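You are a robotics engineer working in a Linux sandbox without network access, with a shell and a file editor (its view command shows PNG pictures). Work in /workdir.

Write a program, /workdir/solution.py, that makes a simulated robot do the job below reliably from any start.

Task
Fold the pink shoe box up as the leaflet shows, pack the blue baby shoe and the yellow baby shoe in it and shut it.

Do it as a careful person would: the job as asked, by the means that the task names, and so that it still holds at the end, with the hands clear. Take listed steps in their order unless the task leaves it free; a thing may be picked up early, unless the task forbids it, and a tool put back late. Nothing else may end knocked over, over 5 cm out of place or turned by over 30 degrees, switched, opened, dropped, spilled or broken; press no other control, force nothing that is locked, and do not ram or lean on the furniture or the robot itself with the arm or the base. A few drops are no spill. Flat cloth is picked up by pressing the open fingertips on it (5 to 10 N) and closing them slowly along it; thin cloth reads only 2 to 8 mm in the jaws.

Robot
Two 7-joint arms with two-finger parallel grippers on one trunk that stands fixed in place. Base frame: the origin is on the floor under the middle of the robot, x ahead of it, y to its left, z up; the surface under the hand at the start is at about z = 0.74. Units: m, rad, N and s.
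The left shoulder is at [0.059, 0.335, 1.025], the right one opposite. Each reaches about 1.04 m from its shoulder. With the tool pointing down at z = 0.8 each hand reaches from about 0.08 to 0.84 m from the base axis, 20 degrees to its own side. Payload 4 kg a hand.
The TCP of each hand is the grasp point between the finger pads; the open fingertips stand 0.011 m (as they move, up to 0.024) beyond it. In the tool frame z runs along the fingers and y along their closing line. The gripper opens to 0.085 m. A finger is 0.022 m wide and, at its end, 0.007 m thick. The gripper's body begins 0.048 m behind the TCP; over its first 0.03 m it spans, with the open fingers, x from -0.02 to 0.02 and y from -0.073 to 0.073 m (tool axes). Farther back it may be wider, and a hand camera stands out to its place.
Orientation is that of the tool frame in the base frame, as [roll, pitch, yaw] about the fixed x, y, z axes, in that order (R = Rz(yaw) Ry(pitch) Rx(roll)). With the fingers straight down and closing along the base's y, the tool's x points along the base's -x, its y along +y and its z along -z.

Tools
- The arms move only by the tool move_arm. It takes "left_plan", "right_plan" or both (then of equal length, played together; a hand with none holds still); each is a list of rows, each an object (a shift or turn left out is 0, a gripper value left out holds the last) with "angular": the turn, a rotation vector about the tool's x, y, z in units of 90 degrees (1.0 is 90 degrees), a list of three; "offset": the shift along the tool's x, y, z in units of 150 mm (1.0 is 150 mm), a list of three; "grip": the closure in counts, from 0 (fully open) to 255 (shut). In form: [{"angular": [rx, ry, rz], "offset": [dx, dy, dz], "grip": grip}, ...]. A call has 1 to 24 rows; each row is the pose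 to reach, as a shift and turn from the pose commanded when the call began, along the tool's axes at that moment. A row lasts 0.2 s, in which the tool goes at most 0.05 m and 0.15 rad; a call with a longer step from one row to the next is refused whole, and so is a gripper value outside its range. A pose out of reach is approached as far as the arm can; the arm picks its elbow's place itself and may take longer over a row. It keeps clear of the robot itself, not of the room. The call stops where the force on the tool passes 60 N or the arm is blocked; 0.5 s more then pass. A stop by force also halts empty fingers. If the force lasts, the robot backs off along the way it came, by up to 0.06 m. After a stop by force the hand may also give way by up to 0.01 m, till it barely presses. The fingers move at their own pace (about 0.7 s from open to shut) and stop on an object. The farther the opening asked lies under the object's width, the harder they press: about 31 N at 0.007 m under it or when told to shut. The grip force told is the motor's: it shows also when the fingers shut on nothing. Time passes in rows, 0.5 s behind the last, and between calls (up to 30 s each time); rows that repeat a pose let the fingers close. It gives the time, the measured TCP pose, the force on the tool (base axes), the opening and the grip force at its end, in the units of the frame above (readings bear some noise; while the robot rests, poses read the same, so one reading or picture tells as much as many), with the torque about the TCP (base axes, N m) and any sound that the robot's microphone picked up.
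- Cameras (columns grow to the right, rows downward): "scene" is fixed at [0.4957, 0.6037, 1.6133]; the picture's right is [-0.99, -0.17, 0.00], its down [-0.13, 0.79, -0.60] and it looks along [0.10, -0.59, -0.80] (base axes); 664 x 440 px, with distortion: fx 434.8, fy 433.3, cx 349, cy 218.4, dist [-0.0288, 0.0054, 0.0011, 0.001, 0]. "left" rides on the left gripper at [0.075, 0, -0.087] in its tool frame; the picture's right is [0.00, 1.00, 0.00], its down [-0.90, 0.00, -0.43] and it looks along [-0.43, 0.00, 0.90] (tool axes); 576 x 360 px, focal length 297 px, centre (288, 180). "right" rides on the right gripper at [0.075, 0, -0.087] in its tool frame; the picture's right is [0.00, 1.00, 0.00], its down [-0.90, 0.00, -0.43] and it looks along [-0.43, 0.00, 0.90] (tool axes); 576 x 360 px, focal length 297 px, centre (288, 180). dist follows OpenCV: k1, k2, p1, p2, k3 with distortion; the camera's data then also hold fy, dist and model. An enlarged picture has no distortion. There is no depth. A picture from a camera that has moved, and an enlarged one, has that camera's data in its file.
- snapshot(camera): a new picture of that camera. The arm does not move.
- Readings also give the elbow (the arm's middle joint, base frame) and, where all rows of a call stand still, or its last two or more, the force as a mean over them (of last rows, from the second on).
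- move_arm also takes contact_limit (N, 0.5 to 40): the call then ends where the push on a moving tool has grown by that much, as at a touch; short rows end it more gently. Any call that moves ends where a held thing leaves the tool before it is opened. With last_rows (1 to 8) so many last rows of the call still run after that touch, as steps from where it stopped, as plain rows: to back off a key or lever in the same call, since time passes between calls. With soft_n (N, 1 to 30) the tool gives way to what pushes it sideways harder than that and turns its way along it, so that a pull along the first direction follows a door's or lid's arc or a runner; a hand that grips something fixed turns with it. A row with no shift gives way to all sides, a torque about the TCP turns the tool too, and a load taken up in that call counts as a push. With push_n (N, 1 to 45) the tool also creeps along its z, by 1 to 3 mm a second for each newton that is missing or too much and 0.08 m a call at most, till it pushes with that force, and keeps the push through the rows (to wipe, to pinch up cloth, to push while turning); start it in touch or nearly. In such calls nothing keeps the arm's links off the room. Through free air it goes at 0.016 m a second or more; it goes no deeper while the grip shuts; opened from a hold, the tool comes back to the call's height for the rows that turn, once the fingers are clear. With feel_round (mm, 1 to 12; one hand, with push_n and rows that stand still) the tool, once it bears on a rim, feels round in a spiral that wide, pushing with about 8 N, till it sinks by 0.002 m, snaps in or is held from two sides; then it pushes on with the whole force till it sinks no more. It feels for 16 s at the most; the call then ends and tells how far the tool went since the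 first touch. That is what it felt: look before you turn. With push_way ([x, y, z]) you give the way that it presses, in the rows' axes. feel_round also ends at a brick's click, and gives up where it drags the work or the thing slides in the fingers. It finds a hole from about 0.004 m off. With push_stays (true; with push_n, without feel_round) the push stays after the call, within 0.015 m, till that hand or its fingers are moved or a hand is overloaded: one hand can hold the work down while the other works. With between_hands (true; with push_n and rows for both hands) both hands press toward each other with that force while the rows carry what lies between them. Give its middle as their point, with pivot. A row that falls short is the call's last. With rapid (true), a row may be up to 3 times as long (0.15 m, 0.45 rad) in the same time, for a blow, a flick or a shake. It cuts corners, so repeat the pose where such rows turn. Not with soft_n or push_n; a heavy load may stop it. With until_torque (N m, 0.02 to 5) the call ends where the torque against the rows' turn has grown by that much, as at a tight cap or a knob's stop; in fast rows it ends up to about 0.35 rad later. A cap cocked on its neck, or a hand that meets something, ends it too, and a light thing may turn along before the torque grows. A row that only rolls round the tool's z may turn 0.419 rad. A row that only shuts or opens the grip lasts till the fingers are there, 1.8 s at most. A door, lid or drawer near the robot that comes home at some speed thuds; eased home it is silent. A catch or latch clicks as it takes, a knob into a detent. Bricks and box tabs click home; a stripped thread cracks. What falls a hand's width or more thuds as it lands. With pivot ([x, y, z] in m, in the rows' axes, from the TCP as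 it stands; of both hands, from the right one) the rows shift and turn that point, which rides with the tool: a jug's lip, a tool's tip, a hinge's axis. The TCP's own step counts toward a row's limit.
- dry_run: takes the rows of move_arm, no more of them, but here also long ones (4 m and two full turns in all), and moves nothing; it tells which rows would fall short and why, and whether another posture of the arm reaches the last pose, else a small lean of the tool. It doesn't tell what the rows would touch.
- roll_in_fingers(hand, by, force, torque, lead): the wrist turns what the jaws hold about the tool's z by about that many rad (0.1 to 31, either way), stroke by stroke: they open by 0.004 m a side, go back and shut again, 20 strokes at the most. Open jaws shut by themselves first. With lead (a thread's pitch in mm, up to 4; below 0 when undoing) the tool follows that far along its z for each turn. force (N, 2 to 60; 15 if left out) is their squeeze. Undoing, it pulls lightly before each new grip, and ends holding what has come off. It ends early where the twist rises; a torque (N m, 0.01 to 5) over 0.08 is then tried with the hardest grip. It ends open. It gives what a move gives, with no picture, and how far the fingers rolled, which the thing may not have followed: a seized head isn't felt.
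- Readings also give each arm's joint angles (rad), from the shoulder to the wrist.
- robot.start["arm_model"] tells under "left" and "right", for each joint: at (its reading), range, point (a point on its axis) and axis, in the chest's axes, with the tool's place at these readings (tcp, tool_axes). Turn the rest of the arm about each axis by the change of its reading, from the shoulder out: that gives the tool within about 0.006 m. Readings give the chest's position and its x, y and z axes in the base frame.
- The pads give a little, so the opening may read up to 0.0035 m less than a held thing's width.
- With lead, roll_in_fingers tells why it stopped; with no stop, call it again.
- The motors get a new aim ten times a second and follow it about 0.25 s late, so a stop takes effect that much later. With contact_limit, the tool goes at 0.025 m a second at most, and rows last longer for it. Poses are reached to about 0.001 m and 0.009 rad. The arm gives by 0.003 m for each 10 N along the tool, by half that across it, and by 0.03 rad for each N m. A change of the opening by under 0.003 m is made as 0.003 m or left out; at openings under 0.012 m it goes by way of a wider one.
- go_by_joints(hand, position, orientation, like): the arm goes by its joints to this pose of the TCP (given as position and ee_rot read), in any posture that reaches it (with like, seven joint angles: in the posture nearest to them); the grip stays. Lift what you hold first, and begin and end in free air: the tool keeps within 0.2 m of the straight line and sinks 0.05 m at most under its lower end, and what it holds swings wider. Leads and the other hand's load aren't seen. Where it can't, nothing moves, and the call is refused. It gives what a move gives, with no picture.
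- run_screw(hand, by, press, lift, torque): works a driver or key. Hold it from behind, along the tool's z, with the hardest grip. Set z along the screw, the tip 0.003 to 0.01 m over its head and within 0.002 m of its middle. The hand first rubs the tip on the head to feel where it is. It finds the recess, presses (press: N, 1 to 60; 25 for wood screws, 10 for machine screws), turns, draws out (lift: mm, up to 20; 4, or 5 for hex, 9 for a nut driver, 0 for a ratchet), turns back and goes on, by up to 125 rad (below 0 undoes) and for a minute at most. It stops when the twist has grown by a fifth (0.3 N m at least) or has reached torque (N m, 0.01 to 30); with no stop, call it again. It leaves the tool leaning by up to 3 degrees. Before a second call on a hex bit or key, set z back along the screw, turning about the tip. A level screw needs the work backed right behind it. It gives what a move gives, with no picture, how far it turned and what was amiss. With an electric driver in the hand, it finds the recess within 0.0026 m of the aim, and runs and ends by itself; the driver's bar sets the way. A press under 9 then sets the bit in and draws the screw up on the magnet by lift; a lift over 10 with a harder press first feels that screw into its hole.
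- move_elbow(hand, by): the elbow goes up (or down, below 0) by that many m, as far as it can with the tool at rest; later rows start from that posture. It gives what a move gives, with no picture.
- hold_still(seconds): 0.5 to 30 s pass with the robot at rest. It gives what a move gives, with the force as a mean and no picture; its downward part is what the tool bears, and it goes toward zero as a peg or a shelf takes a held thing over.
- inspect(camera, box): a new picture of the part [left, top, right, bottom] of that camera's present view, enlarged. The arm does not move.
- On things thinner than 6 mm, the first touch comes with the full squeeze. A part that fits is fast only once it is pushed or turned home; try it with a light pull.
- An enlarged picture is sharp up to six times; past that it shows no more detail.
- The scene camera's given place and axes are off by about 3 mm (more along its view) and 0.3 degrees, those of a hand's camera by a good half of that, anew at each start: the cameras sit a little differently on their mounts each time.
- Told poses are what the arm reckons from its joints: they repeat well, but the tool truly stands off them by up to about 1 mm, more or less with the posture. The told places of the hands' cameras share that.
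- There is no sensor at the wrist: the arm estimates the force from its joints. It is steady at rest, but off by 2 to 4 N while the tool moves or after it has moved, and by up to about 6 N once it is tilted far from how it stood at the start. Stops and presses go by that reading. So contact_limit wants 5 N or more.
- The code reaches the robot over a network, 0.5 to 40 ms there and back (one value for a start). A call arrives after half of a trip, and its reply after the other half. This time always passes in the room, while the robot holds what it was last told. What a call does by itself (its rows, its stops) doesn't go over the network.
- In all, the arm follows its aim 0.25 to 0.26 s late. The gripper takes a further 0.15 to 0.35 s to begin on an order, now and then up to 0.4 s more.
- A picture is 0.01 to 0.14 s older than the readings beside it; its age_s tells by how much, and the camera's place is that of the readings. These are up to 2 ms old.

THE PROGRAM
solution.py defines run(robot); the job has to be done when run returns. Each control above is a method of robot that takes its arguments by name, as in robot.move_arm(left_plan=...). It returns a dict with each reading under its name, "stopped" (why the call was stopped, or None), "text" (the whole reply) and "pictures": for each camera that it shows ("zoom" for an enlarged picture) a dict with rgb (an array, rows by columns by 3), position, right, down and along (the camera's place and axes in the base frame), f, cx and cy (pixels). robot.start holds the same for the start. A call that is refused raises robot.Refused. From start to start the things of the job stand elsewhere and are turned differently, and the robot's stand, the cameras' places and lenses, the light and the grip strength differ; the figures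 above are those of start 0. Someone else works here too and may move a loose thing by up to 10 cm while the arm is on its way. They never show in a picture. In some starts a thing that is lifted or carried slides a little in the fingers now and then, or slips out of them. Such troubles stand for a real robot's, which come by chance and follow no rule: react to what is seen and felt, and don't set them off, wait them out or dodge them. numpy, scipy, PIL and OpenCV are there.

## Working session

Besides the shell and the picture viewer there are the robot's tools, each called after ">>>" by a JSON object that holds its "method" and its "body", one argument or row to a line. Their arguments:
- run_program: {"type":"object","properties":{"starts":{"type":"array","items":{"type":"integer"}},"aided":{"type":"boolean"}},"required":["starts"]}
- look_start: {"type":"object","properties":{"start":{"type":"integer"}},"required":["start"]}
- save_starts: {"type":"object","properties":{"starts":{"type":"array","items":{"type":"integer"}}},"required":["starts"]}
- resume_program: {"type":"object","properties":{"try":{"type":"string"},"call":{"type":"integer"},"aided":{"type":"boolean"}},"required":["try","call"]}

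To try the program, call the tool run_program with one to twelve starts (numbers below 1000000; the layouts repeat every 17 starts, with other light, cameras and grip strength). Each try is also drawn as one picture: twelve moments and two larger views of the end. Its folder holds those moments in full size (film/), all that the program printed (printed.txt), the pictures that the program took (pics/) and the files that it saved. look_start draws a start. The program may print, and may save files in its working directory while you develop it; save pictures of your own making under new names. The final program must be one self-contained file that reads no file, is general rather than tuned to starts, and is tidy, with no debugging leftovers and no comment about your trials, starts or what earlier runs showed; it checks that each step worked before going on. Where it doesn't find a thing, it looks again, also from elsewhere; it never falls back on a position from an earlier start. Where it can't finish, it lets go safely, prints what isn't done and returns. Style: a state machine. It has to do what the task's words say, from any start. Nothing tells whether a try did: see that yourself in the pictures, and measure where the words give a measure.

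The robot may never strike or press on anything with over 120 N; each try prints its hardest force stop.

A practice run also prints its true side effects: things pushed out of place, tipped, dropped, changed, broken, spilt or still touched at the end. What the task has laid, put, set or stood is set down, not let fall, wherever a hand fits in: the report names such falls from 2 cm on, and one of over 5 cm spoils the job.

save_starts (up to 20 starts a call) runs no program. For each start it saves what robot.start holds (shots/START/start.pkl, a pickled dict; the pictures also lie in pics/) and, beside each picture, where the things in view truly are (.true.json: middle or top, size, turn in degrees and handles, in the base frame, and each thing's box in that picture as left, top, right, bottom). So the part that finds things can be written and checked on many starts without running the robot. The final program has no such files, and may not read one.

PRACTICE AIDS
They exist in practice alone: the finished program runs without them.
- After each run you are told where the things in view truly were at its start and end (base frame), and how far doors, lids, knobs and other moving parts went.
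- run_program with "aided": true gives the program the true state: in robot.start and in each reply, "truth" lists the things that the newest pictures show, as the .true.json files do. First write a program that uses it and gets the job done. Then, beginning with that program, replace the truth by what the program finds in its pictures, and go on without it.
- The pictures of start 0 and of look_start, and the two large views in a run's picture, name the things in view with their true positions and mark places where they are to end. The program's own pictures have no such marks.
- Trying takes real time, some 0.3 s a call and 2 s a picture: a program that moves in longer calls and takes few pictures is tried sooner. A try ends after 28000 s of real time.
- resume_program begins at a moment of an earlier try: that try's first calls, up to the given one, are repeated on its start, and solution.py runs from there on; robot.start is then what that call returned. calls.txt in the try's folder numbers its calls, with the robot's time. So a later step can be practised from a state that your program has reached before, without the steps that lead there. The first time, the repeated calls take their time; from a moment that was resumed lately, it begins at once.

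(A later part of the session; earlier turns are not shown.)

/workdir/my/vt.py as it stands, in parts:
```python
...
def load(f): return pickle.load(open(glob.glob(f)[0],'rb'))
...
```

```bash
cd /workdir && cat > my/fk.py <<'E'
import pickle,numpy as np
from scipy.spatial.transform import Rotation as R
np.set_printoptions(precision=0,suppress=True,linewidth=200)
M=pickle.load(open('/workdir/shots/0/start.pkl','rb'))['arm_model']
def fk(hand,qdeg):
    m=M[hand]; P=np.array(m['point']+[m['tcp']]); A=np.array(m['axis']); T=np.array(m['tool_axes']).T
    d=np.radians(qdeg)-np.array(m['at'])
    for i in range(7):
        r=R.from_rotvec(A[i]/np.linalg.norm(A[i])*d[i]).as_matrix()
        P[i+1:]=(P[i+1:]-P[i])@r.T+P[i]; A[i+1:]=A[i+1:]@r.T; T=r@T
    return (P+[0,0,1.0246])*1000,T
def segdist(a,b,c,d):
    s=np.linspace(0,1,25)[:,None]; X=a+s*(b-a); Y=c+s*(d-c)
    return np.linalg.norm(X[:,None]-Y,axis=2).min()
def links(hand,q):
    P,T=fk(hand,q)
    return dict(upper=(P[1],P[3]),fore=(P[3],P[5]),wrist=(P[5],P[6]),hand=(P[6],P[7]-T[:,2]*60),cam=(P[7]+T@[75,0,-87],P[7]+T@[55,0,-155]),tip=(P[7]-T[:,2]*60,P[7]))
def report(ql,qr,n=4):
    L,Rr=links('left',ql),links('right',qr)
    d=sorted((segdist(*L[a],*Rr[b]),a,b) for a in L for b in Rr)
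    return [(round(x),a,b) for x,a,b in d[:n]]
if __name__=='__main__':
    for ql,qr in [([24,33,-44,120,36,41,89],[48,62,35,73,-41,84,-6]),([36,28,-21,117,17,37,113],[48,62,35,73,-41,84,-6]),([49,26,-9,120,7,34,118],[49,63,39,73,-43,86,-4]),([17,34,-41,118,34,41,102],[49,64,34,68,-42,86,-9]),([72,28,16,120,-13,34,132],[49,63,41,74,-43,86,0])]:
        for h,q in (('left',ql),('right',qr)):
            P,T=fk(h,q); print(h,'elbow',P[3],'wrist',P[5],'tcp',P[7])
        print(report(ql,qr,7))
E
python3 my/fk.py; for s in 42 44; do grep -A60 "STATE right ears" runs/040_start$s/log.txt | sed -n 4,34p | cut -c1-170; echo; done | head -40; grep -A60 "STATE right ears" runs/039_start38/log.txt | sed -n 8,34p | cut -c1-170
```

```text
left elbow [ 269.  245. 1380.] wrist [ 258.   37. 1144.] tcp [260.  39. 834.]
right elbow [ 315.  -57. 1219.] wrist [ 572.  -21. 1041.] tcp [427. -19. 768.]
[(133, 'wrist', 'fore'), (133, 'fore', 'fore'), (133, 'wrist', 'upper'), (133, 'fore', 'upper'), (189, 'tip', 'tip'), (204, 'tip', 'hand'), (215, 'hand', 'tip')]
left elbow [ 222.  220. 1397.] wrist [ 290.   39. 1149.] tcp [294.  36. 840.]
right elbow [ 315.  -57. 1219.] wrist [ 572.  -21. 1041.] tcp [427. -19. 768.]
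[(117, 'wrist', 'fore'), (117, 'fore', 'fore'), (121, 'fore', 'upper'), (121, 'wrist', 'upper'), (161, 'tip', 'tip'), (171, 'tip', 'hand'), (188, 'hand', 'tip')]
left elbow [ 185.  195. 1403.] wrist [ 260.   33. 1144.] tcp [261.  31. 835.]
right elbow [ 312.  -50. 1212.] wrist [ 576.  -28. 1042.] tcp [430. -28. 769.]
[(119, 'fore', 'upper'), (119, 'wrist', 'upper'), (119, 'fore', 'fore'), (119, 'wrist', 'fore'), (191, 'tip', 'tip'), (206, 'tip', 'hand'), (217, 'hand', 'tip')]
left elbow [ 284.  269. 1376.] wrist [ 313.   64. 1139.] tcp [310.  67. 829.]
right elbow [ 314.  -48. 1206.] wrist [ 573.   10. 1037.] tcp [426.  12. 765.]
[(118, 'fore', 'fore'), (118, 'wrist', 'fore'), (131, 'fore', 'upper'), (131, 'wrist', 'upper'), (144, 'tip', 'tip'), (155, 'tip', 'hand'), (170, 'hand', 'tip')]
left elbow [ 127.  142. 1395.] wrist [ 241.   13. 1133.] tcp [241.  15. 823.]
right elbow [ 312.  -50. 1212.] wrist [ 578.  -39. 1044.] tcp [436. -44. 770.]
[(118, 'fore', 'upper'), (118, 'wrist', 'upper'), (123, 'fore', 'fore'), (123, 'wrist', 'fore'), (210, 'tip', 'tip'), (230, 'tip', 'hand'), (232, 'hand', 'tip')]
LOOK 14 n 93 misfit before [0.0, 0.0]
94 161.8 r q [184.8 -52.2 750.  180.5   0.    0.    0. ] give [-0.3 -0.5 -0.1] w 0.0 F [-1.3  2.8  1.4] j [ 43  35 -31 132  47  23  67]
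94 161.8 l q [415.6   8.6 752.  360.5  28.    0.2   0. ] give [0.3 0.9 0.2] w 0.0 F [-0.8  0.9  1.6] j [ 45  61  28  71 -36  83 -11]
95 163.1 l q [415.6   8.6 729.  360.5  28.    0.2   0. ] give [ 0.   0.8 18.5] w 0.0 F [-8.4  7.5 35.9] j [ 46  62  29  71 -37  83 -10]
96 165.0 r q [200.8 -52.1 739.7 180.5   0.    0.    0. ] give [-8.2 -0.2  0.6] w 0.0 F [-15.1   1.6   6. ] j [ 41  37 -30 131  48  23  69]
96 165.0 l q [409.6   8.6 729.  360.5  28.    0.2   0. ] give [ 6.3  0.6 18.3] w 0.0 F [ 0.9  6.3 32.8] j [ 46  61  29  72 -37  82 -10]
97 167.8 r q [215.4 -52.  774.6 180.5   0.    0.    0. ] give [-6.3 -0.9  0.4] w 0.0 F [-11.9   0.2   5.3] j [ 32  34 -38 129  41  31  78]
98 170.3 r q [188.8 -52.2 740.5 180.5   0.    0.    0. ] give [0.3 0.7 0.8] w 0.0 F [-1.1  3.2  1.4] j [ 44  37 -29 132  50  22  66]
98 170.3 l q [415.6   8.6 729.  360.5  28.    0.2   0. ] give [ 2.  -0.1 18.5] w 0.0 F [-4.1  6.8 34.6] j [ 45  61  29  71 -37  83 -10]
99 174.0 r q [226.2 -51.9 793.2 180.5   0.    0.    0. ] give [-2.4  0.9  0.4] w 0.0 F [-4.6  2.3  0.3] j [ 28  32 -42 126  38  35  82]
99 174.0 l q [409.6   8.6 729.  360.5  28.    0.2   0. ] give [ 8.  -0.2 18.3] w 0.0 F [ 4.5  3.3 32.1] j [ 46  61  29  72 -37  81 -10]
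100 176.4 r q [259.7 -51.6 808.5 180.5   0.    0.    0. ] give [-1.5  0.6  0. ] w 0.0 F [-4.9  1.4  2.1] j [ 22  33 -45 122  36  39  90]
100 176.4 l q [415.6   8.6 729.  360.5  28.    0.2   0. ] give [ 2.1 -0.3 18.5] w 0.0 F [-4.2  5.3 35.9] j [ 45  61  29  71 -37  83 -10]
101 180.5 r q [342.2 -51.  795.4 180.5   0.    0.    0. ] give [1.6 0.5 2.4] w 0.0 F [-3.3  1.3  5.5] j [ 15  39 -43 113  38  43 100]
102 183.6 r q [351.4 -50.9 794.9  90.5   0.    0.    0. ] give [1.6 0.8 1.9] w 0.0 F [-1.6  3.2  5.4] j [ 29  34 -21 112  19  38  29]
103 185.8 r q [318.8 -51.1 794.9  90.5   0.    0.   65.4] give [2.2 0.5 2. ] w 66.0 F [3.4 1.4 5.5] j [ 33  32 -19 117  19  34  24]
104 187.3 r q [319.6 -51.1 778.9  90.5   0.    0.   51. ] give [7.7 0.8 8.4] w 52.4 F [ 7.9 -2.6 18.3] j [ 34  33 -18 117  21  32  23]
  TEXT 105 ['stopped in row 5 (right hand): the held thing left the tool; the commanded pose is now the']
106 190.2 r q [326.1 -51.1 766.3  90.5   0.    0.   28. ] give [1.3 1.2 0.3] w 28.8 F [3.4 3.9 1.3] j [ 33  36 -18 117  21  30  25]
107 191.2 r q [322.2 -51.1 761.   90.5   0.    0.   16.1] give [ 0.4  0.4 -0.9] w 16.4 F [2.4 2.8 0.1] j [ 34  36 -17 118  21  29  24]
108 192.7 r q [321.1 -51.1 759.   90.5   0.    0.    0. ] give [1.2 0.3 0.5] w 9.2 F [2.5 1.9 6. ] j [ 34  36 -17 118  21  29  24]
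109 194.8 r q [320.1 -54.1 761.   90.5   0.    0.   12. ] give [ 0.3 -0.5 -0.5] w 12.0 F [-1.1  0.6  1.6] j [ 34  36 -17 118  21  29  24]
109 194.8 l q [449.5  21.9 830.  360.5  28.    0.2   0. ] give [ 0.3 -1.4 -1.7] w 0.0 F [0.5 2.7 1.8] j [ 42  58  30  62 -34  94 -13]
110 197.9 r q [320.1 -54.1 761.   90.5   0.2 -20.   12. ] give [-1.2  0.5 -0.6] w 12.0 F [2.3 3.1 2.7] j [  8  38 -32 132  21   4  37]
110 197.9 l q [320.3  42.9 812.  450.5  -0.2  28.    0. ] give [-0.5 -0.8 -1.2] w 0.0 F [ 0.8  2.4 -0.7] j [ 59  31  43 136 -83  46 -38]
111 199.7 r q [320.1 -54.1 761.   90.5   0.2 -20.    0. ] give [-1.   0.4 -0.2] w 9.2 F [1.5 2.7 2.2] j [  8  38 -31 132  21   4  37]
112 201.2 l q [320.3  42.9 794.  450.5  -0.2  28.    0. ] give [ 0.1 -1.9  8.2] w 0.0 F [-0.8  5.8 25.6] j [ 57  33  42 136 -87  47 -34]
  TEXT 113 ['heard: click, click']
113 202.9 r q [320.1 -54.1 761.   90.5   0.2 -20.   15. ] give [-1.2  0.1 -0.5] w 14.8 F [1.  1.4 1. ] j [  8  38 -32 132  21   5  37]
114 205.7 l q [320.3  42.9 784.  450.5  -0.2  28.    0. ] give [ 1.  -1.9 15.7] w 0.0 F [-2.9  7.1 42.3] j [ 57  34  41 136 -88  48 -32]
115 206.8 l q [320.3  42.9 810.  450.5  -0.2  28.    0. ] give [-0.1 -1.6 -1.5] w 0.0 F [ 1.3  2.  -1.5] j [ 58  31  42 136 -84  46 -37]

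LOOK 14 n 95 misfit before [0.005, 0.0]
96 165.4 r q [185.1 -39.1 750.  179.7   0.    0.    0. ] give [-0.5  0.2 -0.6] w 0.0 F [-0.2  0.9 -1.3] j [ 44  36 -31 130  46  25  67]
96 165.4 l q [416.7  18.5 752.  359.7  28.   -0.2   0. ] give [-0.7  0.2 -0.6] w 0.0 F [ 0.1  2.8 -2. ] j [ 44  60  27  72 -34  82 -10]
97 166.7 l q [416.7  18.5 729.  359.7  28.   -0.2   0. ] give [ 0.1 -0.1 18.5] w 0.0 F [-8.2 10.5 35.6] j [ 44  61  28  72 -36  82  -9]
98 168.7 r q [201.1 -39.2 739.7 179.7   0.    0.    0. ] give [-6.3  0.9  0.3] w 0.0 F [-13.2   0.4   2.5] j [ 42  38 -31 129  47  24  69]
98 168.7 l q [410.7  18.5 729.  359.7  28.   -0.2   0. ] give [ 6.2 -0.2 18.3] w 0.0 F [ 0.9  8.4 32.4] j [ 45  60  28  73 -36  81  -9]
99 171.4 r q [215.7 -39.3 774.6 179.7   0.    0.    0. ] give [-6.8 -1.6  1. ] w 0.0 F [-13.6  -2.6   5. ] j [ 34  35 -39 126  40  32  77]
100 173.1 r q [189.1 -39.1 740.5 179.7   0.    0.    0. ] give [-0.3  0.4  0.1] w 0.0 F [ 0.3  1.1 -1.3] j [ 44  38 -30 130  48  24  66]
120 186.8 l q [201.7  52.3 739.7 179.7   0.    0.    0. ] give [-7.1 -0.1  0.4] w 0.0 F [-14.6  -0.2   2.1] j [ 41  37 -29 131  48  23  69]
120 186.8 r q [410.6  -8.  729.   -0.3  28.   -0.2   0. ] give [ 6.7  0.9 18.8] w 0.0 F [ 5.  -5.9 34.4] j [ 45  61  28  72 -36  81 -10]
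121 189.6 l q [216.2  52.2 774.6 179.7   0.    0.    0. ] give [-7.2  2.   1.2] w 0.0 F [-15.7   2.6   5.6] j [ 32  34 -38 128  40  31  79]
122 192.0 l q [189.7  52.3 740.5 179.7   0.    0.    0. ] give [ 0.1 -0.1 -0. ] w 0.0 F [-1.  -0.4 -0.2] j [ 44  37 -28 132  49  22  66]
122 192.0 r q [416.6  -8.  729.   -0.3  28.   -0.2   0. ] give [ 1.4  1.  19. ] w 0.0 F [-2.2 -6.9 35.8] j [ 45  61  28  70 -36  83 -11]
123 195.7 l q [227.1  52.1 793.2 179.7   0.    0.    0. ] give [-2.2 -0.3 -0. ] w 0.0 F [-5.2  0.3  1.3] j [ 28  32 -42 126  38  35  83]
123 195.7 r q [410.6  -8.  729.   -0.3  28.   -0.2   0. ] give [ 7.5  1.1 18.9] w 0.0 F [ 5.3 -4.4 33.1] j [ 45  61  28  71 -36  81 -10]
124 198.0 l q [260.6  51.9 808.5 179.7   0.    0.    0. ] give [-1.9 -0.6  0. ] w 0.0 F [-4.6 -0.4 -0.3] j [ 22  32 -44 122  36  39  90]
124 198.0 r q [416.6  -8.  729.   -0.3  28.   -0.2   0. ] give [ 2.   1.1 18.7] w 0.0 F [-2.7 -6.5 35.7] j [ 45  61  28  70 -36  83 -11]
125 202.1 l q [343.1  51.4 795.4 179.7   0.    0.    0. ] give [ 1.5 -0.2  2.5] w 0.0 F [-0.9 -0.8  5.6] j [ 15  39 -43 112  38  44 100]
126 205.2 l q [352.3  51.4 794.9 269.7   0.    0.    0. ] give [1.1 0.2 1.5] w 0.0 F [-1.  -0.1  0. ] j [ 30  33 -19 112  17  38  31]
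127 207.3 l q [319.7  51.6 794.9 269.7   0.    0.   65.4] give [2.5 0.  1.9] w 66.4 F [2.6 0.3 4.2] j [ 34  32 -18 117  17  34  27]
128 208.8 l q [320.5  51.6 778.9 269.7   0.    0.   51. ] give [ 4.7 -0.2  5.7] w 52.4 F [ 4.4  1.8 10.4] j [ 35  33 -16 117  19  32  25]
  TEXT 129 ['stopped in row 5 (left hand): the held thing left the tool; the commanded pose is now the ']
130 211.6 l q [327.   51.5 766.3 269.7   0.    0.   28. ] give [0.8 0.3 1.1] w 27.5 F [-0.9  1.3  2.3] j [ 34  35 -16 117  19  31  26]
131 212.6 l q [323.   51.5 761.  269.7   0.    0.   16.1] give [ 0.7 -0.9  0.2] w 16.1 F [ 0.5 -0.2  2.3] j [ 35  36 -16 118  19  29  26]
132 214.1 l q [322.   51.5 759.  269.7   0.    0.    0. ] give [-1.2 -0.6  2.1] w 9.2 F [-2.7  0.8  8.3] j [ 35  36 -16 118  19  29  26]
133 216.1 l q [321.   54.6 761.  269.7   0.    0.   12. ] give [-0.5 -0.3 -0.7] w 12.3 F [-0.9 -1.  -0.4] j [ 35  35 -16 118  19  29  26]
133 216.1 r q [450.6 -21.2 830.   -0.3  28.   -0.2   0. ] give [ 0.6 -0.1 -1. ] w 0.0 F [ 0.7  0.2 -0.8] j [ 42  57  29  61 -33  94 -13]
134 218.4 l q [321.   54.6 761.  269.7   0.1  20.   12. ] give [-0.4 -0.7 -0.7] w 12.3 F [-1.8  0.1 -0.4] j [  9  37 -31 132  19   4  39]
134 218.4 r q [321.4 -42.5 812.  -90.3  -0.2 -28.    0. ] give [-0.5 -0.7 -1.3] w 0.0 F [-0.5 -3.2 -1.1] j [ 57  30  41 135 -82  45 -39]
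135 220.2 l q [321.   54.6 761.  269.7   0.1  20.    0. ] give [-0.4 -0.3 -0.4] w 9.2 F [-2.7  0.4  1.3] j [  8  38 -31 132  19   4  39]
136 221.7 r q [321.4 -42.5 794.  -90.3  -0.2 -28.    0. ] give [1.7 0.1 8.5] w 0.0 F [-3.  -4.  23.9] j [ 56  33  41 136 -87  47 -34]
  TEXT 137 ['heard: click, click']
137 223.4 l q [321.   54.6 761.  269.7   0.1  20.   15. ] give [-0.7 -0.3 -0.6] w 15.2 F [-2.3 -0.1  0. ] j [  9  38 -31 132  19   4  39]
138 226.1 r q [321.4 -42.5 784.  -90.3  -0.2 -28.    0. ] give [ 3.   0.1 16.1] w 0.0 F [-3.1 -6.2 40.8] j [ 56  33  41 136 -88  47 -32]
139 227.2 r q [321.4 -42.5 810.  -90.3  -0.2 -28.    0. ] give [ 0.7  0.2 -0.9] w 0.0 F [-0.4 -0.8 -4.9] j [ 57  31  41 136 -84  46 -37]
```

```bash
cd /workdir/runs && cat 040_start40/printed.txt; grep -n "STATE" 040_start40/log.txt | cut -c1-230; grep -A22 "STATE right ears" 040_start40/log.txt | cut -c1-170 | head -40
```

```text
front: the holding hand is not on the card
front: the box has been moved
front: the box has been moved
front: the box has been moved
front: the holding hand is not on the card
Not done: front, left wing, right wing, flap, back, blue shoe, yellow shoe, lid
4:STATE find v 1 n 6 t 2.7 seen True ok False [378.4 -60.5] -16.6  b[-99 310  57] y[ 111 -268  -24] mis [0.0, 0.0] agr 102042
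19:STATE square v 3 n 16 t 17.6 seen True ok False [387.4  -1.1] 0.0  b[-15 266  41] y[  18 -347  -43] mis [0.0, 0.0] agr 128170
26:STATE calibrate v 5 n 22 t 24.1 seen True ok True [385.5  -1.3] 0.0  b[-14 267  42] y[  18 -346  -43] mis [0.0, 0.0] agr 129563
42:STATE left side v 7 n 37 t 52.0 seen True ok True [386.6  -3.1] 0.9 LS=85 LFE=-13 LBE=-13 b[-11 269  41] y[  12 -344  -44] mis [0.0, 0.0] agr 123940
58:STATE right side v 9 n 51 t 77.3 seen True ok True [385.3  -1. ] 0.1 RS=85 RFE=-12 RBE=-11 b[-14 267  42] y[  18 -346  -43] mis [0.0, 0.0] agr 117187
77:STATE left ears v 11 n 70 t 113.5 seen True ok True [387.3  -0.5] 0.1 LFE=83 LBE=85 b[-15 267  42] y[  16 -346  -43] mis [0.0, 0.0] agr 112277
96:STATE right ears v 13 n 89 t 149.5 seen True ok True [387.   -1.4] 0.1 RFE=83 RBE=84 b[-15 267  42] y[  17 -346  -43] mis [0.0, 0.0] agr 108818
110:STATE front v 15 n 99 t 164.0 seen True ok False [386.5  -1.8] 0.1 front=-3 ridge=-30 inner=66 b[-15 268  42] y[  17 -346  -43] mis [0.0, 0.0] agr 107160
121:STATE front v 17 n 108 t 175.6 seen True ok False [386.7  -1.3] 0.1 front=-0 ridge=-26 inner=54 b[-15 267  42] y[  17 -346  -43] mis [0.0, 0.0] agr 108870
132:STATE front v 19 n 116 t 185.6 seen True ok False [386.5  -1.9] 0.1 front=-3 inner=74 b[-15 268  42] y[  17 -346  -43] mis [0.0, 0.0] agr 107901
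143:STATE front v 21 n 124 t 195.5 seen True ok False [386.5  -1.5] 0.1 front=-1 ridge=-30 inner=50 b[-14 267  42] y[  17 -346  -43] mis [0.0, 0.0] agr 107420
157:STATE front v 23 n 134 t 209.3 seen True ok False [386.8  -1.8] 0.1 front=-3 inner=62 b[-15 267  41] y[  17 -346  -43] mis [0.0, 0.0] agr 107379
STATE right ears v 13 n 89 t 149.5 seen True ok True [387.   -1.4] 0.1 RFE=83 RBE=84 b[-15 267  42] y[  17 -346  -43] mis [0.0, 0.0] agr 108818
90 153.6 l q [181.7  30.2 840.  180.1   0.    0.    0. ] give [ 0.5  0.4 -0.5] w 0.0 F [ 1.3 -0.2  0.4] j [ 32  26 -46 123  28  42  83]
90 153.6 r q [413.1 -28.4 840.    0.1  28.    0.    0. ] give [-0.6  0.   0.1] w 0.0 F [ 1.1 -0.4  1.1] j [ 49  54  37  72 -37  93  -8]
LOOK 14 n 92 misfit before [0.0, 0.016]
93 155.7 l q [181.7  30.2 750.  180.1   0.    0.    0. ] give [-0.   0.5 -0.1] w 0.0 F [1.  0.9 0.8] j [ 45  36 -30 129  44  26  68]
93 155.7 r q [413.1 -28.4 752.    0.1  28.    0.    0. ] give [-0.1 -0.5 -0. ] w 0.0 F [ 1.3 -1.2  0.4] j [ 48  61  35  74 -40  84  -5]
94 157.1 r q [413.1 -28.4 729.    0.1  28.    0.    0. ] give [ 0.1 -0.  19.6] w 0.0 F [-5.7 -9.2 38.4] j [ 47  62  34  74 -40  84  -5]
95 160.0 l q [181.8  30.4 850.  180.2  -0.1  -0.1   0. ] give [0.5 0.4 0.7] w 0.0 F [ 0.4  0.1 -0.5] j [ 31  25 -48 122  27  44  84]
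95 160.0 r q [413.1 -28.4 850.    0.2  28.3   0.    0. ] give [-0.3 -0.3  0.3] w 0.0 F [ 1.8  0.3 -0.6] j [ 48  53  36  71 -36  94  -9]
96 160.7 l q [181.8  30.4 860.  180.2  -0.1  -0.1   0. ] give [ 0.4 -0.5  0.4] w 0.0 F [1.  0.7 0. ] j [ 30  24 -49 121  25  46  85]
96 160.7 r q [413.1 -28.4 860.    0.2  28.3   0.    0. ] give [ 0.4 -0.6 -0.3] w 0.0 F [ 1.2  0.  -1.2] j [ 48  52  36  70 -35  95 -10]
97 164.0 l q [396.8 128.6 955.  180.1  10.    0.    0. ] give [ 0.4 -0.4  0.4] w 0.0 F [-0.4  0.8 -0.7] j [ -7  31 -53  92  18  77 131]
97 164.0 r q [ 397.2 -131.4  955.   180.1   10.     0.     0. ] give [0.1 0.  0.2] w 0.0 F [ 0.2 -0.3 -1.5] j [-15  42 -74  92  32  83 117]
LOOK 15 n 99 misfit before [0.208, 0.209]
STATE front v 15 n 99 t 164.0 seen True ok False [386.5  -1.8] 0.1 front=-3 ridge=-30 inner=66 b[-15 268  42] y[  17 -346  -43] mis [0.0, 0.0] agr 107160
100 168.2 l q [181.1  29.8 840.  180.1   0.    0.    0. ] give [ 0.4  0.2 -0.3] w 0.0 F [2.  0.8 0.2] j [ 32  26 -46 123  28  42  82]
100 168.2 r q [412.5 -28.7 840.    0.1  28.    0.1   0. ] give [-0.4  0.7 -0.2] w 0.0 F [ 1.1  0.2 -1.1] j [ 39  50  17  71 -24  87 -18]
LOOK 16 n 102 misfit before [0.161, 0.028]
103 169.8 l q [181.5  30.  850.  180.3  -0.    0.    0. ] give [-0.1  0.  -0.3] w 0.0 F [ 1.8  1.1 -2.7] j [ 31  25 -48 122  27  44  84]
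103 169.8 r q [412.1 -28.  850.    0.   28.1   0.1   0. ] give [ 0.  -0.1  0.4] w 0.0 F [ 0.2 -0.8 -0.9] j [ 39  50  17  71 -24  88 -18]
104 170.6 l q [181.5  30.  860.  180.3  -0.    0.    0. ] give [-0.  -0.  -0.2] w 0.0 F [ 2.4  1.9 -2.3] j [ 30  24 -49 122  25  45  85]
104 170.6 r q [412.1 -28.  860.    0.   28.1   0.1   0. ] give [ 0.3 -0.3 -0.2] w 0.0 F [ 1.   1.  -0.4] j [ 39  49  17  70 -24  89 -19]
105 173.9 l q [396.2 128.2 955.  180.1  10.    0.    0. ] give [ 0.4 -0.5  0.3] w 0.0 F [ 1.1  1.8 -1.9] j [ -7  31 -53  92  18  77 131]
```

```bash
cd /workdir/runs && cat 040_start46/printed.txt; grep -n "STATE" 040_start46/log.txt | cut -c1-230; grep -A26 "STATE right ears" 040_start46/log.txt | cut -c1-170 | head -30
```

```text
front: the box has been moved
front: the box has been moved
front: the box has been moved
front: the box has been moved
Not done: front, left wing, right wing, flap, back, blue shoe, yellow shoe, lid
4:STATE find v 1 n 5 t 1.7 seen True ok False [542.7  53.4] -3.7  b[-105  257   80] y[ -68 -383  -79] mis [0.0, 0.0] agr 74246
19:STATE square v 3 n 16 t 19.0 seen True ok False [397.1   0. ] 0.4  b[ 59 317  76] y[  52 -325  -83] mis [0.0, 0.0] agr 116229
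26:STATE calibrate v 5 n 22 t 25.1 seen True ok True [393.3   1.3] -0.1  b[ 58 313  74] y[  55 -320  -81] mis [0.0, 0.0] agr 138989
42:STATE left side v 7 n 37 t 52.8 seen True ok True [393.5  -0.2] 0.6 LS=85 LFE=-12 LBE=-12 b[ 61 315  73] y[  51 -319  -83] mis [0.0, 0.0] agr 128661
58:STATE right side v 9 n 52 t 80.1 seen True ok True [394.4   1.3] -0.2 RS=85 RFE=-12 RBE=-11 b[ 56 313  74] y[  55 -320  -82] mis [0.0, 0.0] agr 118680
77:STATE left ears v 11 n 71 t 115.4 seen True ok True [395.7   1.7] -0.1 LS=83 LFE=82 LBE=84 b[ 56 313  74] y[  53 -320  -82] mis [0.0, 0.0] agr 114293
96:STATE right ears v 13 n 90 t 151.8 seen True ok True [395.6   2. ] -0.2 RFE=85 RBE=84 b[ 55 313  74] y[  54 -320  -82] mis [0.0, 0.0] agr 109683
154:STATE front v 15 n 139 t 242.2 seen True ok False [397.2 -11.6] 2.1 RS=86 RFE=96 front=1 ridge=-14 inner=86 b[ 66 324  72] y[  40 -308  -83] mis [0.006, 0.0] agr 109196
165:STATE front v 17 n 147 t 252.1 seen True ok False [397.5 -10.7] 2.0 RFE=98 ridge=-16 inner=96 b[ 66 324  72] y[  40 -310  -84] mis [0.003, 0.0] agr 109441
176:STATE front v 19 n 155 t 261.7 seen True ok False [397. -11.] 2.0 ridge=-14 b[ 66 323  72] y[  40 -308  -84] mis [0.003, 0.0] agr 109188
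187:STATE front v 21 n 163 t 271.4 seen True ok False [397.4 -10.9] 2.0 front=2 ridge=-18 b[ 66 323  72] y[  40 -309  -84] mis [0.003, 0.0] agr 109827
198:STATE front v 23 n 171 t 281.0 seen True ok False [397.2 -11.1] 2.1 inner=91 b[ 66 323  71] y[  40 -310  -84] mis [0.003, 0.0] agr 109121
STATE right ears v 13 n 90 t 151.8 seen True ok True [395.6   2. ] -0.2 RFE=85 RBE=84 b[ 55 313  74] y[  54 -320  -82] mis [0.0, 0.0] agr 109683
91 155.8 l q [190.4  34.8 840.  179.8   0.    0.    0. ] give [-0.1  0.1 -0.1] w 0.0 F [ 0.7 -1.3 -1. ] j [ 31  26 -45 123  27  42  86]
91 155.8 r q [421.5 -25.1 840.   -0.2  28.   -0.1   0. ] give [-0.3  0.4 -0. ] w 0.0 F [-0.4 -0.8  0.7] j [ 42  52  24  69 -29  89 -15]
LOOK 14 n 93 misfit before [0.0, 0.012]
94 157.0 l q [190.4  34.8 750.  179.8   0.    0.    0. ] give [-0.5 -0.1 -0.4] w 0.0 F [ 0.7 -1.7  1.1] j [ 44  36 -30 129  43  25  71]
94 157.0 r q [421.5 -25.1 752.   -0.2  28.   -0.1   0. ] give [ 0.6  0.2 -0.6] w 0.0 F [-0.6 -0.6  1.6] j [ 41  60  22  72 -31  81 -12]
95 158.3 r q [421.5 -25.1 729.   -0.2  28.   -0.1   0. ] give [ 0.7  0.2 18.3] w 0.0 F [-8.  -4.8 36.2] j [ 41  60  22  71 -31  80 -12]
96 160.2 l q [206.4  34.7 739.7 179.8   0.    0.    0. ] give [-5.4  0.6 -0.4] w 0.0 F [-11.6  -1.5   0.6] j [ 42  38 -29 128  44  24  73]
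96 160.2 r q [415.5 -25.1 729.   -0.2  28.   -0.1   0. ] give [ 6.9  0.4 18.2] w 0.0 F [ 1.5 -5.7 32.9] j [ 42  59  23  73 -32  79 -11]
97 162.9 l q [221.   34.7 774.6 179.8   0.    0.    0. ] give [-6.9  0.2  0.8] w 0.0 F [-11.1  -0.4   2.3] j [ 35  35 -37 125  38  32  81]
98 164.6 l q [194.4  34.8 740.5 179.8   0.    0.    0. ] give [-0.6  0.  -0.7] w 0.0 F [ 0.4 -0.5  0.3] j [ 45  38 -28 129  45  24  70]
98 164.6 r q [421.5 -25.1 729.   -0.2  28.   -0.1   0. ] give [ 1.9  1.1 18.3] w 0.0 F [-7.3 -6.  34.8] j [ 41  60  23  71 -32  81 -11]
99 168.3 l q [231.8  34.6 793.2 179.8   0.    0.    0. ] give [ 0.  -0.6  0.7] w 0.0 F [-1.3 -1.5 -0.7] j [ 31  33 -40 123  36  36  84]
99 168.3 r q [415.5 -25.1 729.   -0.2  28.   -0.1   0. ] give [ 7.9  1.2 18.1] w 0.0 F [ 1.8 -5.3 32.4] j [ 42  59  23  73 -32  79 -11]
100 170.7 l q [265.3  34.5 808.5 179.8   0.    0.    0. ] give [ 0.1 -0.4  0.2] w 0.0 F [-0.7 -0.9  0.5] j [ 25  33 -42 119  34  41  91]
100 170.7 r q [421.5 -25.1 729.   -0.2  28.   -0.1   0. ] give [ 1.9  1.3 18.3] w 0.0 F [-3.7 -5.7 33.2] j [ 41  60  23  72 -32  80 -11]
101 174.8 l q [347.8  34.2 795.4 179.8   0.    0.    0. ] give [-0.2  0.1 -0.1] w 0.0 F [ 0.3 -1.5 -0.2] j [ 18  40 -41 110  36  44 101]
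102 177.9 l q [357.1  34.2 794.9 269.8   0.    0.    0. ] give [-0.  -0.4  0.5] w 0.0 F [ 0.2 -1.1 -2.1] j [ 33  34 -17 109  15  39  32]
103 180.0 l q [324.4  34.3 794.9 269.8   0.    0.   65.4] give [-0.2  0.2  0.4] w 66.0 F [ 1.3 -0.2 -1.2] j [ 38  33 -14 114  14  35  29]
104 181.5 l q [325.2  34.3 778.9 269.8   0.    0.   51. ] give [-0.8 -0.  -0.2] w 51.2 F [-0.4 -0.8 -0.8] j [ 38  35 -14 114  14  33  28]
105 183.0 l q [331.7  34.3 766.3 269.8   0.    0.   28. ] give [ 0.1 -0.  -0.6] w 28.4 F [-1.8 -1.9  0.5] j [ 38  36 -13 114  15  32  28]
106 183.9 l q [327.8  34.3 761.  269.8   0.    0.   16.1] give [ 0.1 -0.5  0.3] w 16.4 F [ 0.7 -1.1  0.3] j [ 39  36 -13 114  15  31  28]
107 185.4 l q [326.7  34.3 759.  269.8   0.    0.    0. ] give [-0.3 -0.1  0.5] w 3.2 F [ 1.3 -0.7  0.4] j [ 39  36 -13 115  16  30  27]
108 186.8 l q [325.7  37.3 761.  269.8   0.    0.   12. ] give [ 0.5 -0.5  0.5] w 12.0 F [ 0.3 -1.4 -0.3] j [ 39  36 -13 115  16  30  28]
108 186.8 r q [455.4 -38.2 830.   -0.2  28.   -0.1   0. ] give [ 0.2 -0.4  0.4] w 0.0 F [1.  0.2 0.8] j [ 38  56  23  63 -28  92 -14]
109 189.9 l q [325.7  37.3 761.  269.8   0.1  20.   12. ] give [ 0.  -0.3  0.4] w 12.0 F [-0.3 -1.   0.2] j [ 12  38 -30 129  14   5  42]
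109 189.9 r q [326.4 -59.7 812.  -90.2  -0.1 -28.    0. ] give [0.4 0.5 0.2] w 0.0 F [ 0.4 -1.4 -0.6] j [ 49  29  34 135 -80  43 -37]
```

```bash
cd /workdir/runs && ls 040_start46/film; sed -n 1,200p ../my/mont.py | head -30; sed -n 1,80p ../my/replica.py
```

```text
00_0s.png
01_15s.png
02_33s.png
03_57s.png
04_73s.png
05_93s.png
06_113s.png
07_138s.png
08_165s.png
09_208s.png
10_247s.png
11_281s.png
import sys,pickle,numpy as np,cv2
def mont(ims,cols,out):
    h=max(i.shape[0] for i in ims); w=max(i.shape[1] for i in ims)
    rows=(len(ims)+cols-1)//cols
    M=np.zeros((rows*h,cols*w,3),np.uint8)
    for k,i in enumerate(ims): M[k//cols*h:k//cols*h+i.shape[0],k%cols*w:k%cols*w+i.shape[1]]=i
    cv2.imwrite(out,M[...,::-1])
if __name__=='__main__':
    ims=[]
    for f in sys.argv[2:]:
        f,_,c=f.partition(':')
        d=pickle.load(open(f,'rb'))
        for cam,p in d['pics'].items():
            if c and cam[0] not in c: continue
            im=p['rgb'].copy(); cv2.putText(im,f.split('/')[-1][:-4]+' '+cam,(5,15),0,0.5,(255,255,0),1); ims.append(im)
    mont(ims,int(sys.argv[1]),'/workdir/my/t.png')
"""Offline stand-in for the robot (my own rough model), for checking paths and clearances."""
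import numpy as np, mujoco, cv2, pickle, sys
from scipy.spatial.transform import Rotation as Rot
from scipy.spatial import ConvexHull
from PIL import Image
def reach(gap): return 24-56.93+np.sqrt(57.15**2-(gap/2-5)**2)
def mir(P): return [(u,-v) for u,v in P]
def sym(P): return P+mir(P)
EAR=[(70.7,99.3),(130.7,99.3),(130.7,137.5),(111,147.8),(70.7,147.8)]
WING=[(134,91.8),(136,101),(142,110),(152,119),(167,128),(183,137),(242,137),(259,91.8)]
SIDE=[(-70.7,96.5),(70.7,96.5),(70.7,150),(-70.7,150)]
FE=[(-u,v) for u,v in EAR]
PAN=[('box',None,(0,0),None,sym([(-74.1,96.5),(74.1,96.5)]),0),
('left side','box',(0,96.5),(1,0,0),SIDE,141),('right side','box',(0,-96.5),(-1,0,0),mir(SIDE),141),
('left back ear','left side',(70.7,123),(0,-1,0),EAR,49),('right back ear','right side',(70.7,-123),(0,-1,0),mir(EAR),49),
('left front ear','left side',(-70.7,123),(0,1,0),FE,49),('right front ear','right side',(-70.7,-123),(0,1,0),mir(FE),49),
('front wall','box',(-74.1,0),(0,1,0),sym([(-74.1,97.8),(-127.2,97.8)]),195),
('wall top','front wall',(-127.2,0),(0,1,0),sym([(-127.2,94),(-134.1,94)]),188),
('inner wall','wall top',(-134.1,0),(0,1,0),sym([(-134.1,94),(-184.7,91)]),188),
('back wall','box',(74.1,0),(0,-1,0),sym([(74.1,97.2),(127.1,97.2)]),195),
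('lid','back wall',(127.1,0),(0,-1,0),sym([(127.1,92),(265.1,92)]),185),
('left lid wing','lid',(196,91.8),(1,0,0),WING,125),('right lid wing','lid',(196,-91.8),(-1,0,0),mir(WING),125),
('lid flap','lid',(265.1,0),(0,-1,0),sym([(265.1,88),(309.6,82)]),176)]
def S(a): return ' '.join('%.6g'%x for x in np.ravel(a))
def build(o,yaw,shoes):
    assets=[]
    def mesh(n,V): assets.append(f'<mesh name="{n}" vertex="{S(np.array(V)*1e-3)}"/>')
    def body(name,pp):
        n,par,piv,ax,out,L=[p for p in PAN if p[0]==name][0]
        mesh(n,[(u-piv[0],v-piv[1],w) for u,v in out for w in (-1.5,1.5)])
        j=f'<joint name="{n}" axis="{S(ax)}" stiffness="1" damping="{L*1e-5}" armature="2e-5"/>' if par else '<freejoint/>'
        pos=S(np.array([piv[0]-pp[0],piv[1]-pp[1],0])*1e-3) if par else S(np.array([o[0],o[1],741.5])*1e-3)
        return f'<body name="{n}" pos="{pos}" euler="0 0 {0 if par else yaw}">{j}<geom name="{n}" type="mesh" mesh="{n}" density="170" friction="0.45" rgba="0.9 0.55 0.65 1"/>'+''.join(body(p[0],piv) for p in PAN if p[1]==n)+'</body>'
    box=body('box',(0,0)); hands='';act=''
    for s,t in ((1,'p'),(-1,'m')):
        mesh('pad'+t,[(x*10.6,s*y,z) for x in (-1,1) for y,z in ((0,0),(4.5,0),(7.2,-3),(7.2,-37.5),(0,-37.5))])
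        mesh('back'+t,[(x*7.5,s*y,z) for x in (-1,1) for y,z in ((6,-5),(11,-5),(13,-10),(13,-40),(6,-40))])
        mesh('knuck'+t,[(x*13.5,s*y,z) for x in (-1,1) for y,z in ((1,-38),(13,-36),(31,-43),(33,-53),(1,-50))])
    for i,h in enumerate(('left','right')):
        G=lambda n,a,c='0.25 0.25 0.28 1': f'<geom name="{h} {n}" {a} contype="{2<<i}" conaffinity="1" priority="1" friction="0.8" mass="0.01" rgba="{c}"/>'
        B=lambda n,lo,hi: G(n,f'type="box" pos="{S((np.array(lo)+hi)/2e3)}" size="{S((np.array(hi)-lo)/2e3)}"')
        f=''
        for s,t in ((1,'p'),(-1,'m')):
            f+=f'<body name="{h}f{t}" gravcomp="1"><joint name="{h}y{t}" type="slide" axis="0 {s} 0" armature="0.3" damping="40"/><joint name="{h}z{t}" type="slide" axis="0 0 1" armature="0.3" damping="100"/>'+G('pad'+t,f'type="mesh" mesh="pad{t}"','0.6 0.6 0.65 1')+G('back'+t,f'type="mesh" mesh="back{t}"')+G('knuck'+t,f'type="mesh" mesh="knuck{t}"')+'</body>'
            f+=G('outer'+t,'type="box" size="0.015 0.006 0.03" pos="0 0.01 0" euler="10 0 0"')+G('inner'+t,'type="box" size="0.0195 0.006 0.033" pos="0 0.01 0" euler="10 0 0"')
            act+=f'<position name="{h}y{t}" joint="{h}y{t}" kp="9000" forcerange="-31 31"/><position name="{h}z{t}" joint="{h}z{t}" kp="30000"/>'
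        js=''.join(f'<joint name="{h}t{k}" type="slide" axis="{S(np.eye(3)[k])}" armature="1" damping="60"/>' for k in range(3))+''.join(f'<joint name="{h}r{k}" axis="{S(np.eye(3)[k])}" armature="0.02" damping="2"/>' for k in range(3))
        act+=''.join(f'<position name="{h}t{k}" joint="{h}t{k}" kp="{(1300,1300,2300)[k]}"/>' for k in range(3))+''.join(f'<position name="{h}r{k}" joint="{h}r{k}" kp="60"/>' for k in range(3))
        hands+=f'<body name="{h}0" gravcomp="1">{js}<inertial pos="0 0 0" mass="0.1" diaginertia="1e-3 1e-3 1e-3"/><body name="{h}" euler="180 0 0" gravcomp="1">'+B('palm',(-20,-38,-103),(20,38,-48))+G('base','type="cylinder" size="0.04 0.11" pos="0 0 -0.213"','0.85 0.85 0.85 1')+B('pod',(-57,-18,-120),(-30,18,-85))+B('cam',(66,-14,-115),(98,14,-84))+B('module',(30,-45,-167),(80,45,-140))+f+'</body></body>'
    sh=''.join(f'<body name="shoe{k}" pos="{x/1e3} {y/1e3} 0.7555" euler="0 0 {a}"><freejoint/><geom name="shoe{k}" type="box" size="0.0525 0.022 0.0155" mass="0.03" rgba="{c} 1"/></body>' for k,((x,y,a),c) in enumerate(zip(shoes,('0.3 0.5 0.9','0.9 0.8 0.2'))))
    lf=Rot.from_euler('z',yaw,degrees=True).apply([0.37+0.078,0,0.134])+[o[0]/1e3,o[1]/1e3,0.74]
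    xml=f'''<mujoco><option timestep="0.001" integrator="implicitfast" cone="elliptic" impratio="5"><flag midphase="disable" multiccd="enable"/></option>
    <default><geom solref="0.004 1" solimp="0.95 0.99 0.0005"/></default><asset>{''.join(assets)}</asset><worldbody>
    <geom name="table" type="plane" pos="0 0 0.74" size="2 2 0.1" friction="0.5"/>
    <body pos="{S(lf)}" euler="0 0 {yaw}"><geom name="leaflet" type="box" size="0.002 0.21 0.155" euler="0 30 0" rgba="0.9 0.9 0.85 1"/></body>{box}{hands}{sh}</worldbody><actuator>{act}</actuator></mujoco>'''
    return mujoco.MjModel.from_xml_string(xml)
class Replica:
    class Refused(Exception): pass
    def __init__(s,o=(441,15),yaw=0,shoes=(),sets=None,ratio=0.6,My=1.0):
        s.m=m=build(o,yaw,shoes); s.d=d=mujoco.MjData(m); s._n=0; s.o=np.array([o[0],o[1],740])/1e3; s.yaw=yaw; s.ratio=ratio; s.My=My
        s.names=[p[0] for p in PAN[1:]]; s.L=np.array([p[5] for p in PAN[1:]])*1e-3
        s.j=np.array([m.joint(n).id for n in s.names]); s.a=m.jnt_qposadr[s.j]
        s.rest=np.zeros(len(s.j)); s.mx=np.zeros(len(s.j)); s.latched=False; s.frames=[]; s.nextf=0; s.every=None; s.views=[(200,30)]
        for n,a in (sets or {}).items():
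            for k,nn in enumerate(s.names):
                if nn.endswith(n): s.rest[k]=a; s.mx[k]=a/ratio; d.qpos[s.a[k]]=np.radians(a)
        s.cmd={}; s.gap={}; s.gaim={}; s.eul={}; s.seen={}
        for h,y in (('left',0.2),('right',-0.2)):
            s.cmd[h]=(np.array([0.45,y,1.0]),np.diag([-1.,1,-1])); s.gap[h]=s.gaim[h]=85.; s.eul[h]=np.array([0,0,np.pi])
            s.aim(h,*s.cmd[h])
        for i in range(m.nu): d.qpos[m.jnt_qposadr[m.actuator_trnid[i,0]]]=d.ctrl[i]
        s.hg={h:[g for g in range(m.ngeom) if (m.geom(g).name or '').startswith(h+' ') and m.geom_contype[g]>1] for h in s.cmd}
        s.crease(); mujoco.mj_forward(m,d); s.start=s.read(True); s.start['pictures']={'scene':None}
    def aim(s,h,p,R):
        m,d=s.m,s.d
        e=Rot.from_matrix(R@np.diag([1,-1,-1])).as_euler('XYZ'); e[2]=s.eul[h][2]+(e[2]-s.eul[h][2]+np.pi)%(2*np.pi)-np.pi; s.eul[h]=e
        i=m.actuator(h+'t0').id; d.ctrl[i:i+3]=p; d.ctrl[i+3:i+6]=e
        s.gap[h]+=np.clip(s.gaim[h]-s.gap[h],-1.2,1.2); g=s.gap[h]
        ga=max(0,(d.joint(h+'yp').qpos[0]+d.joint(h+'ym').qpos[0])*1e3) if d.time>0 else g; z=reach(min(ga,85)); k=ga/85
        for sg,t in ((1,'p'),(-1,'m')):
```

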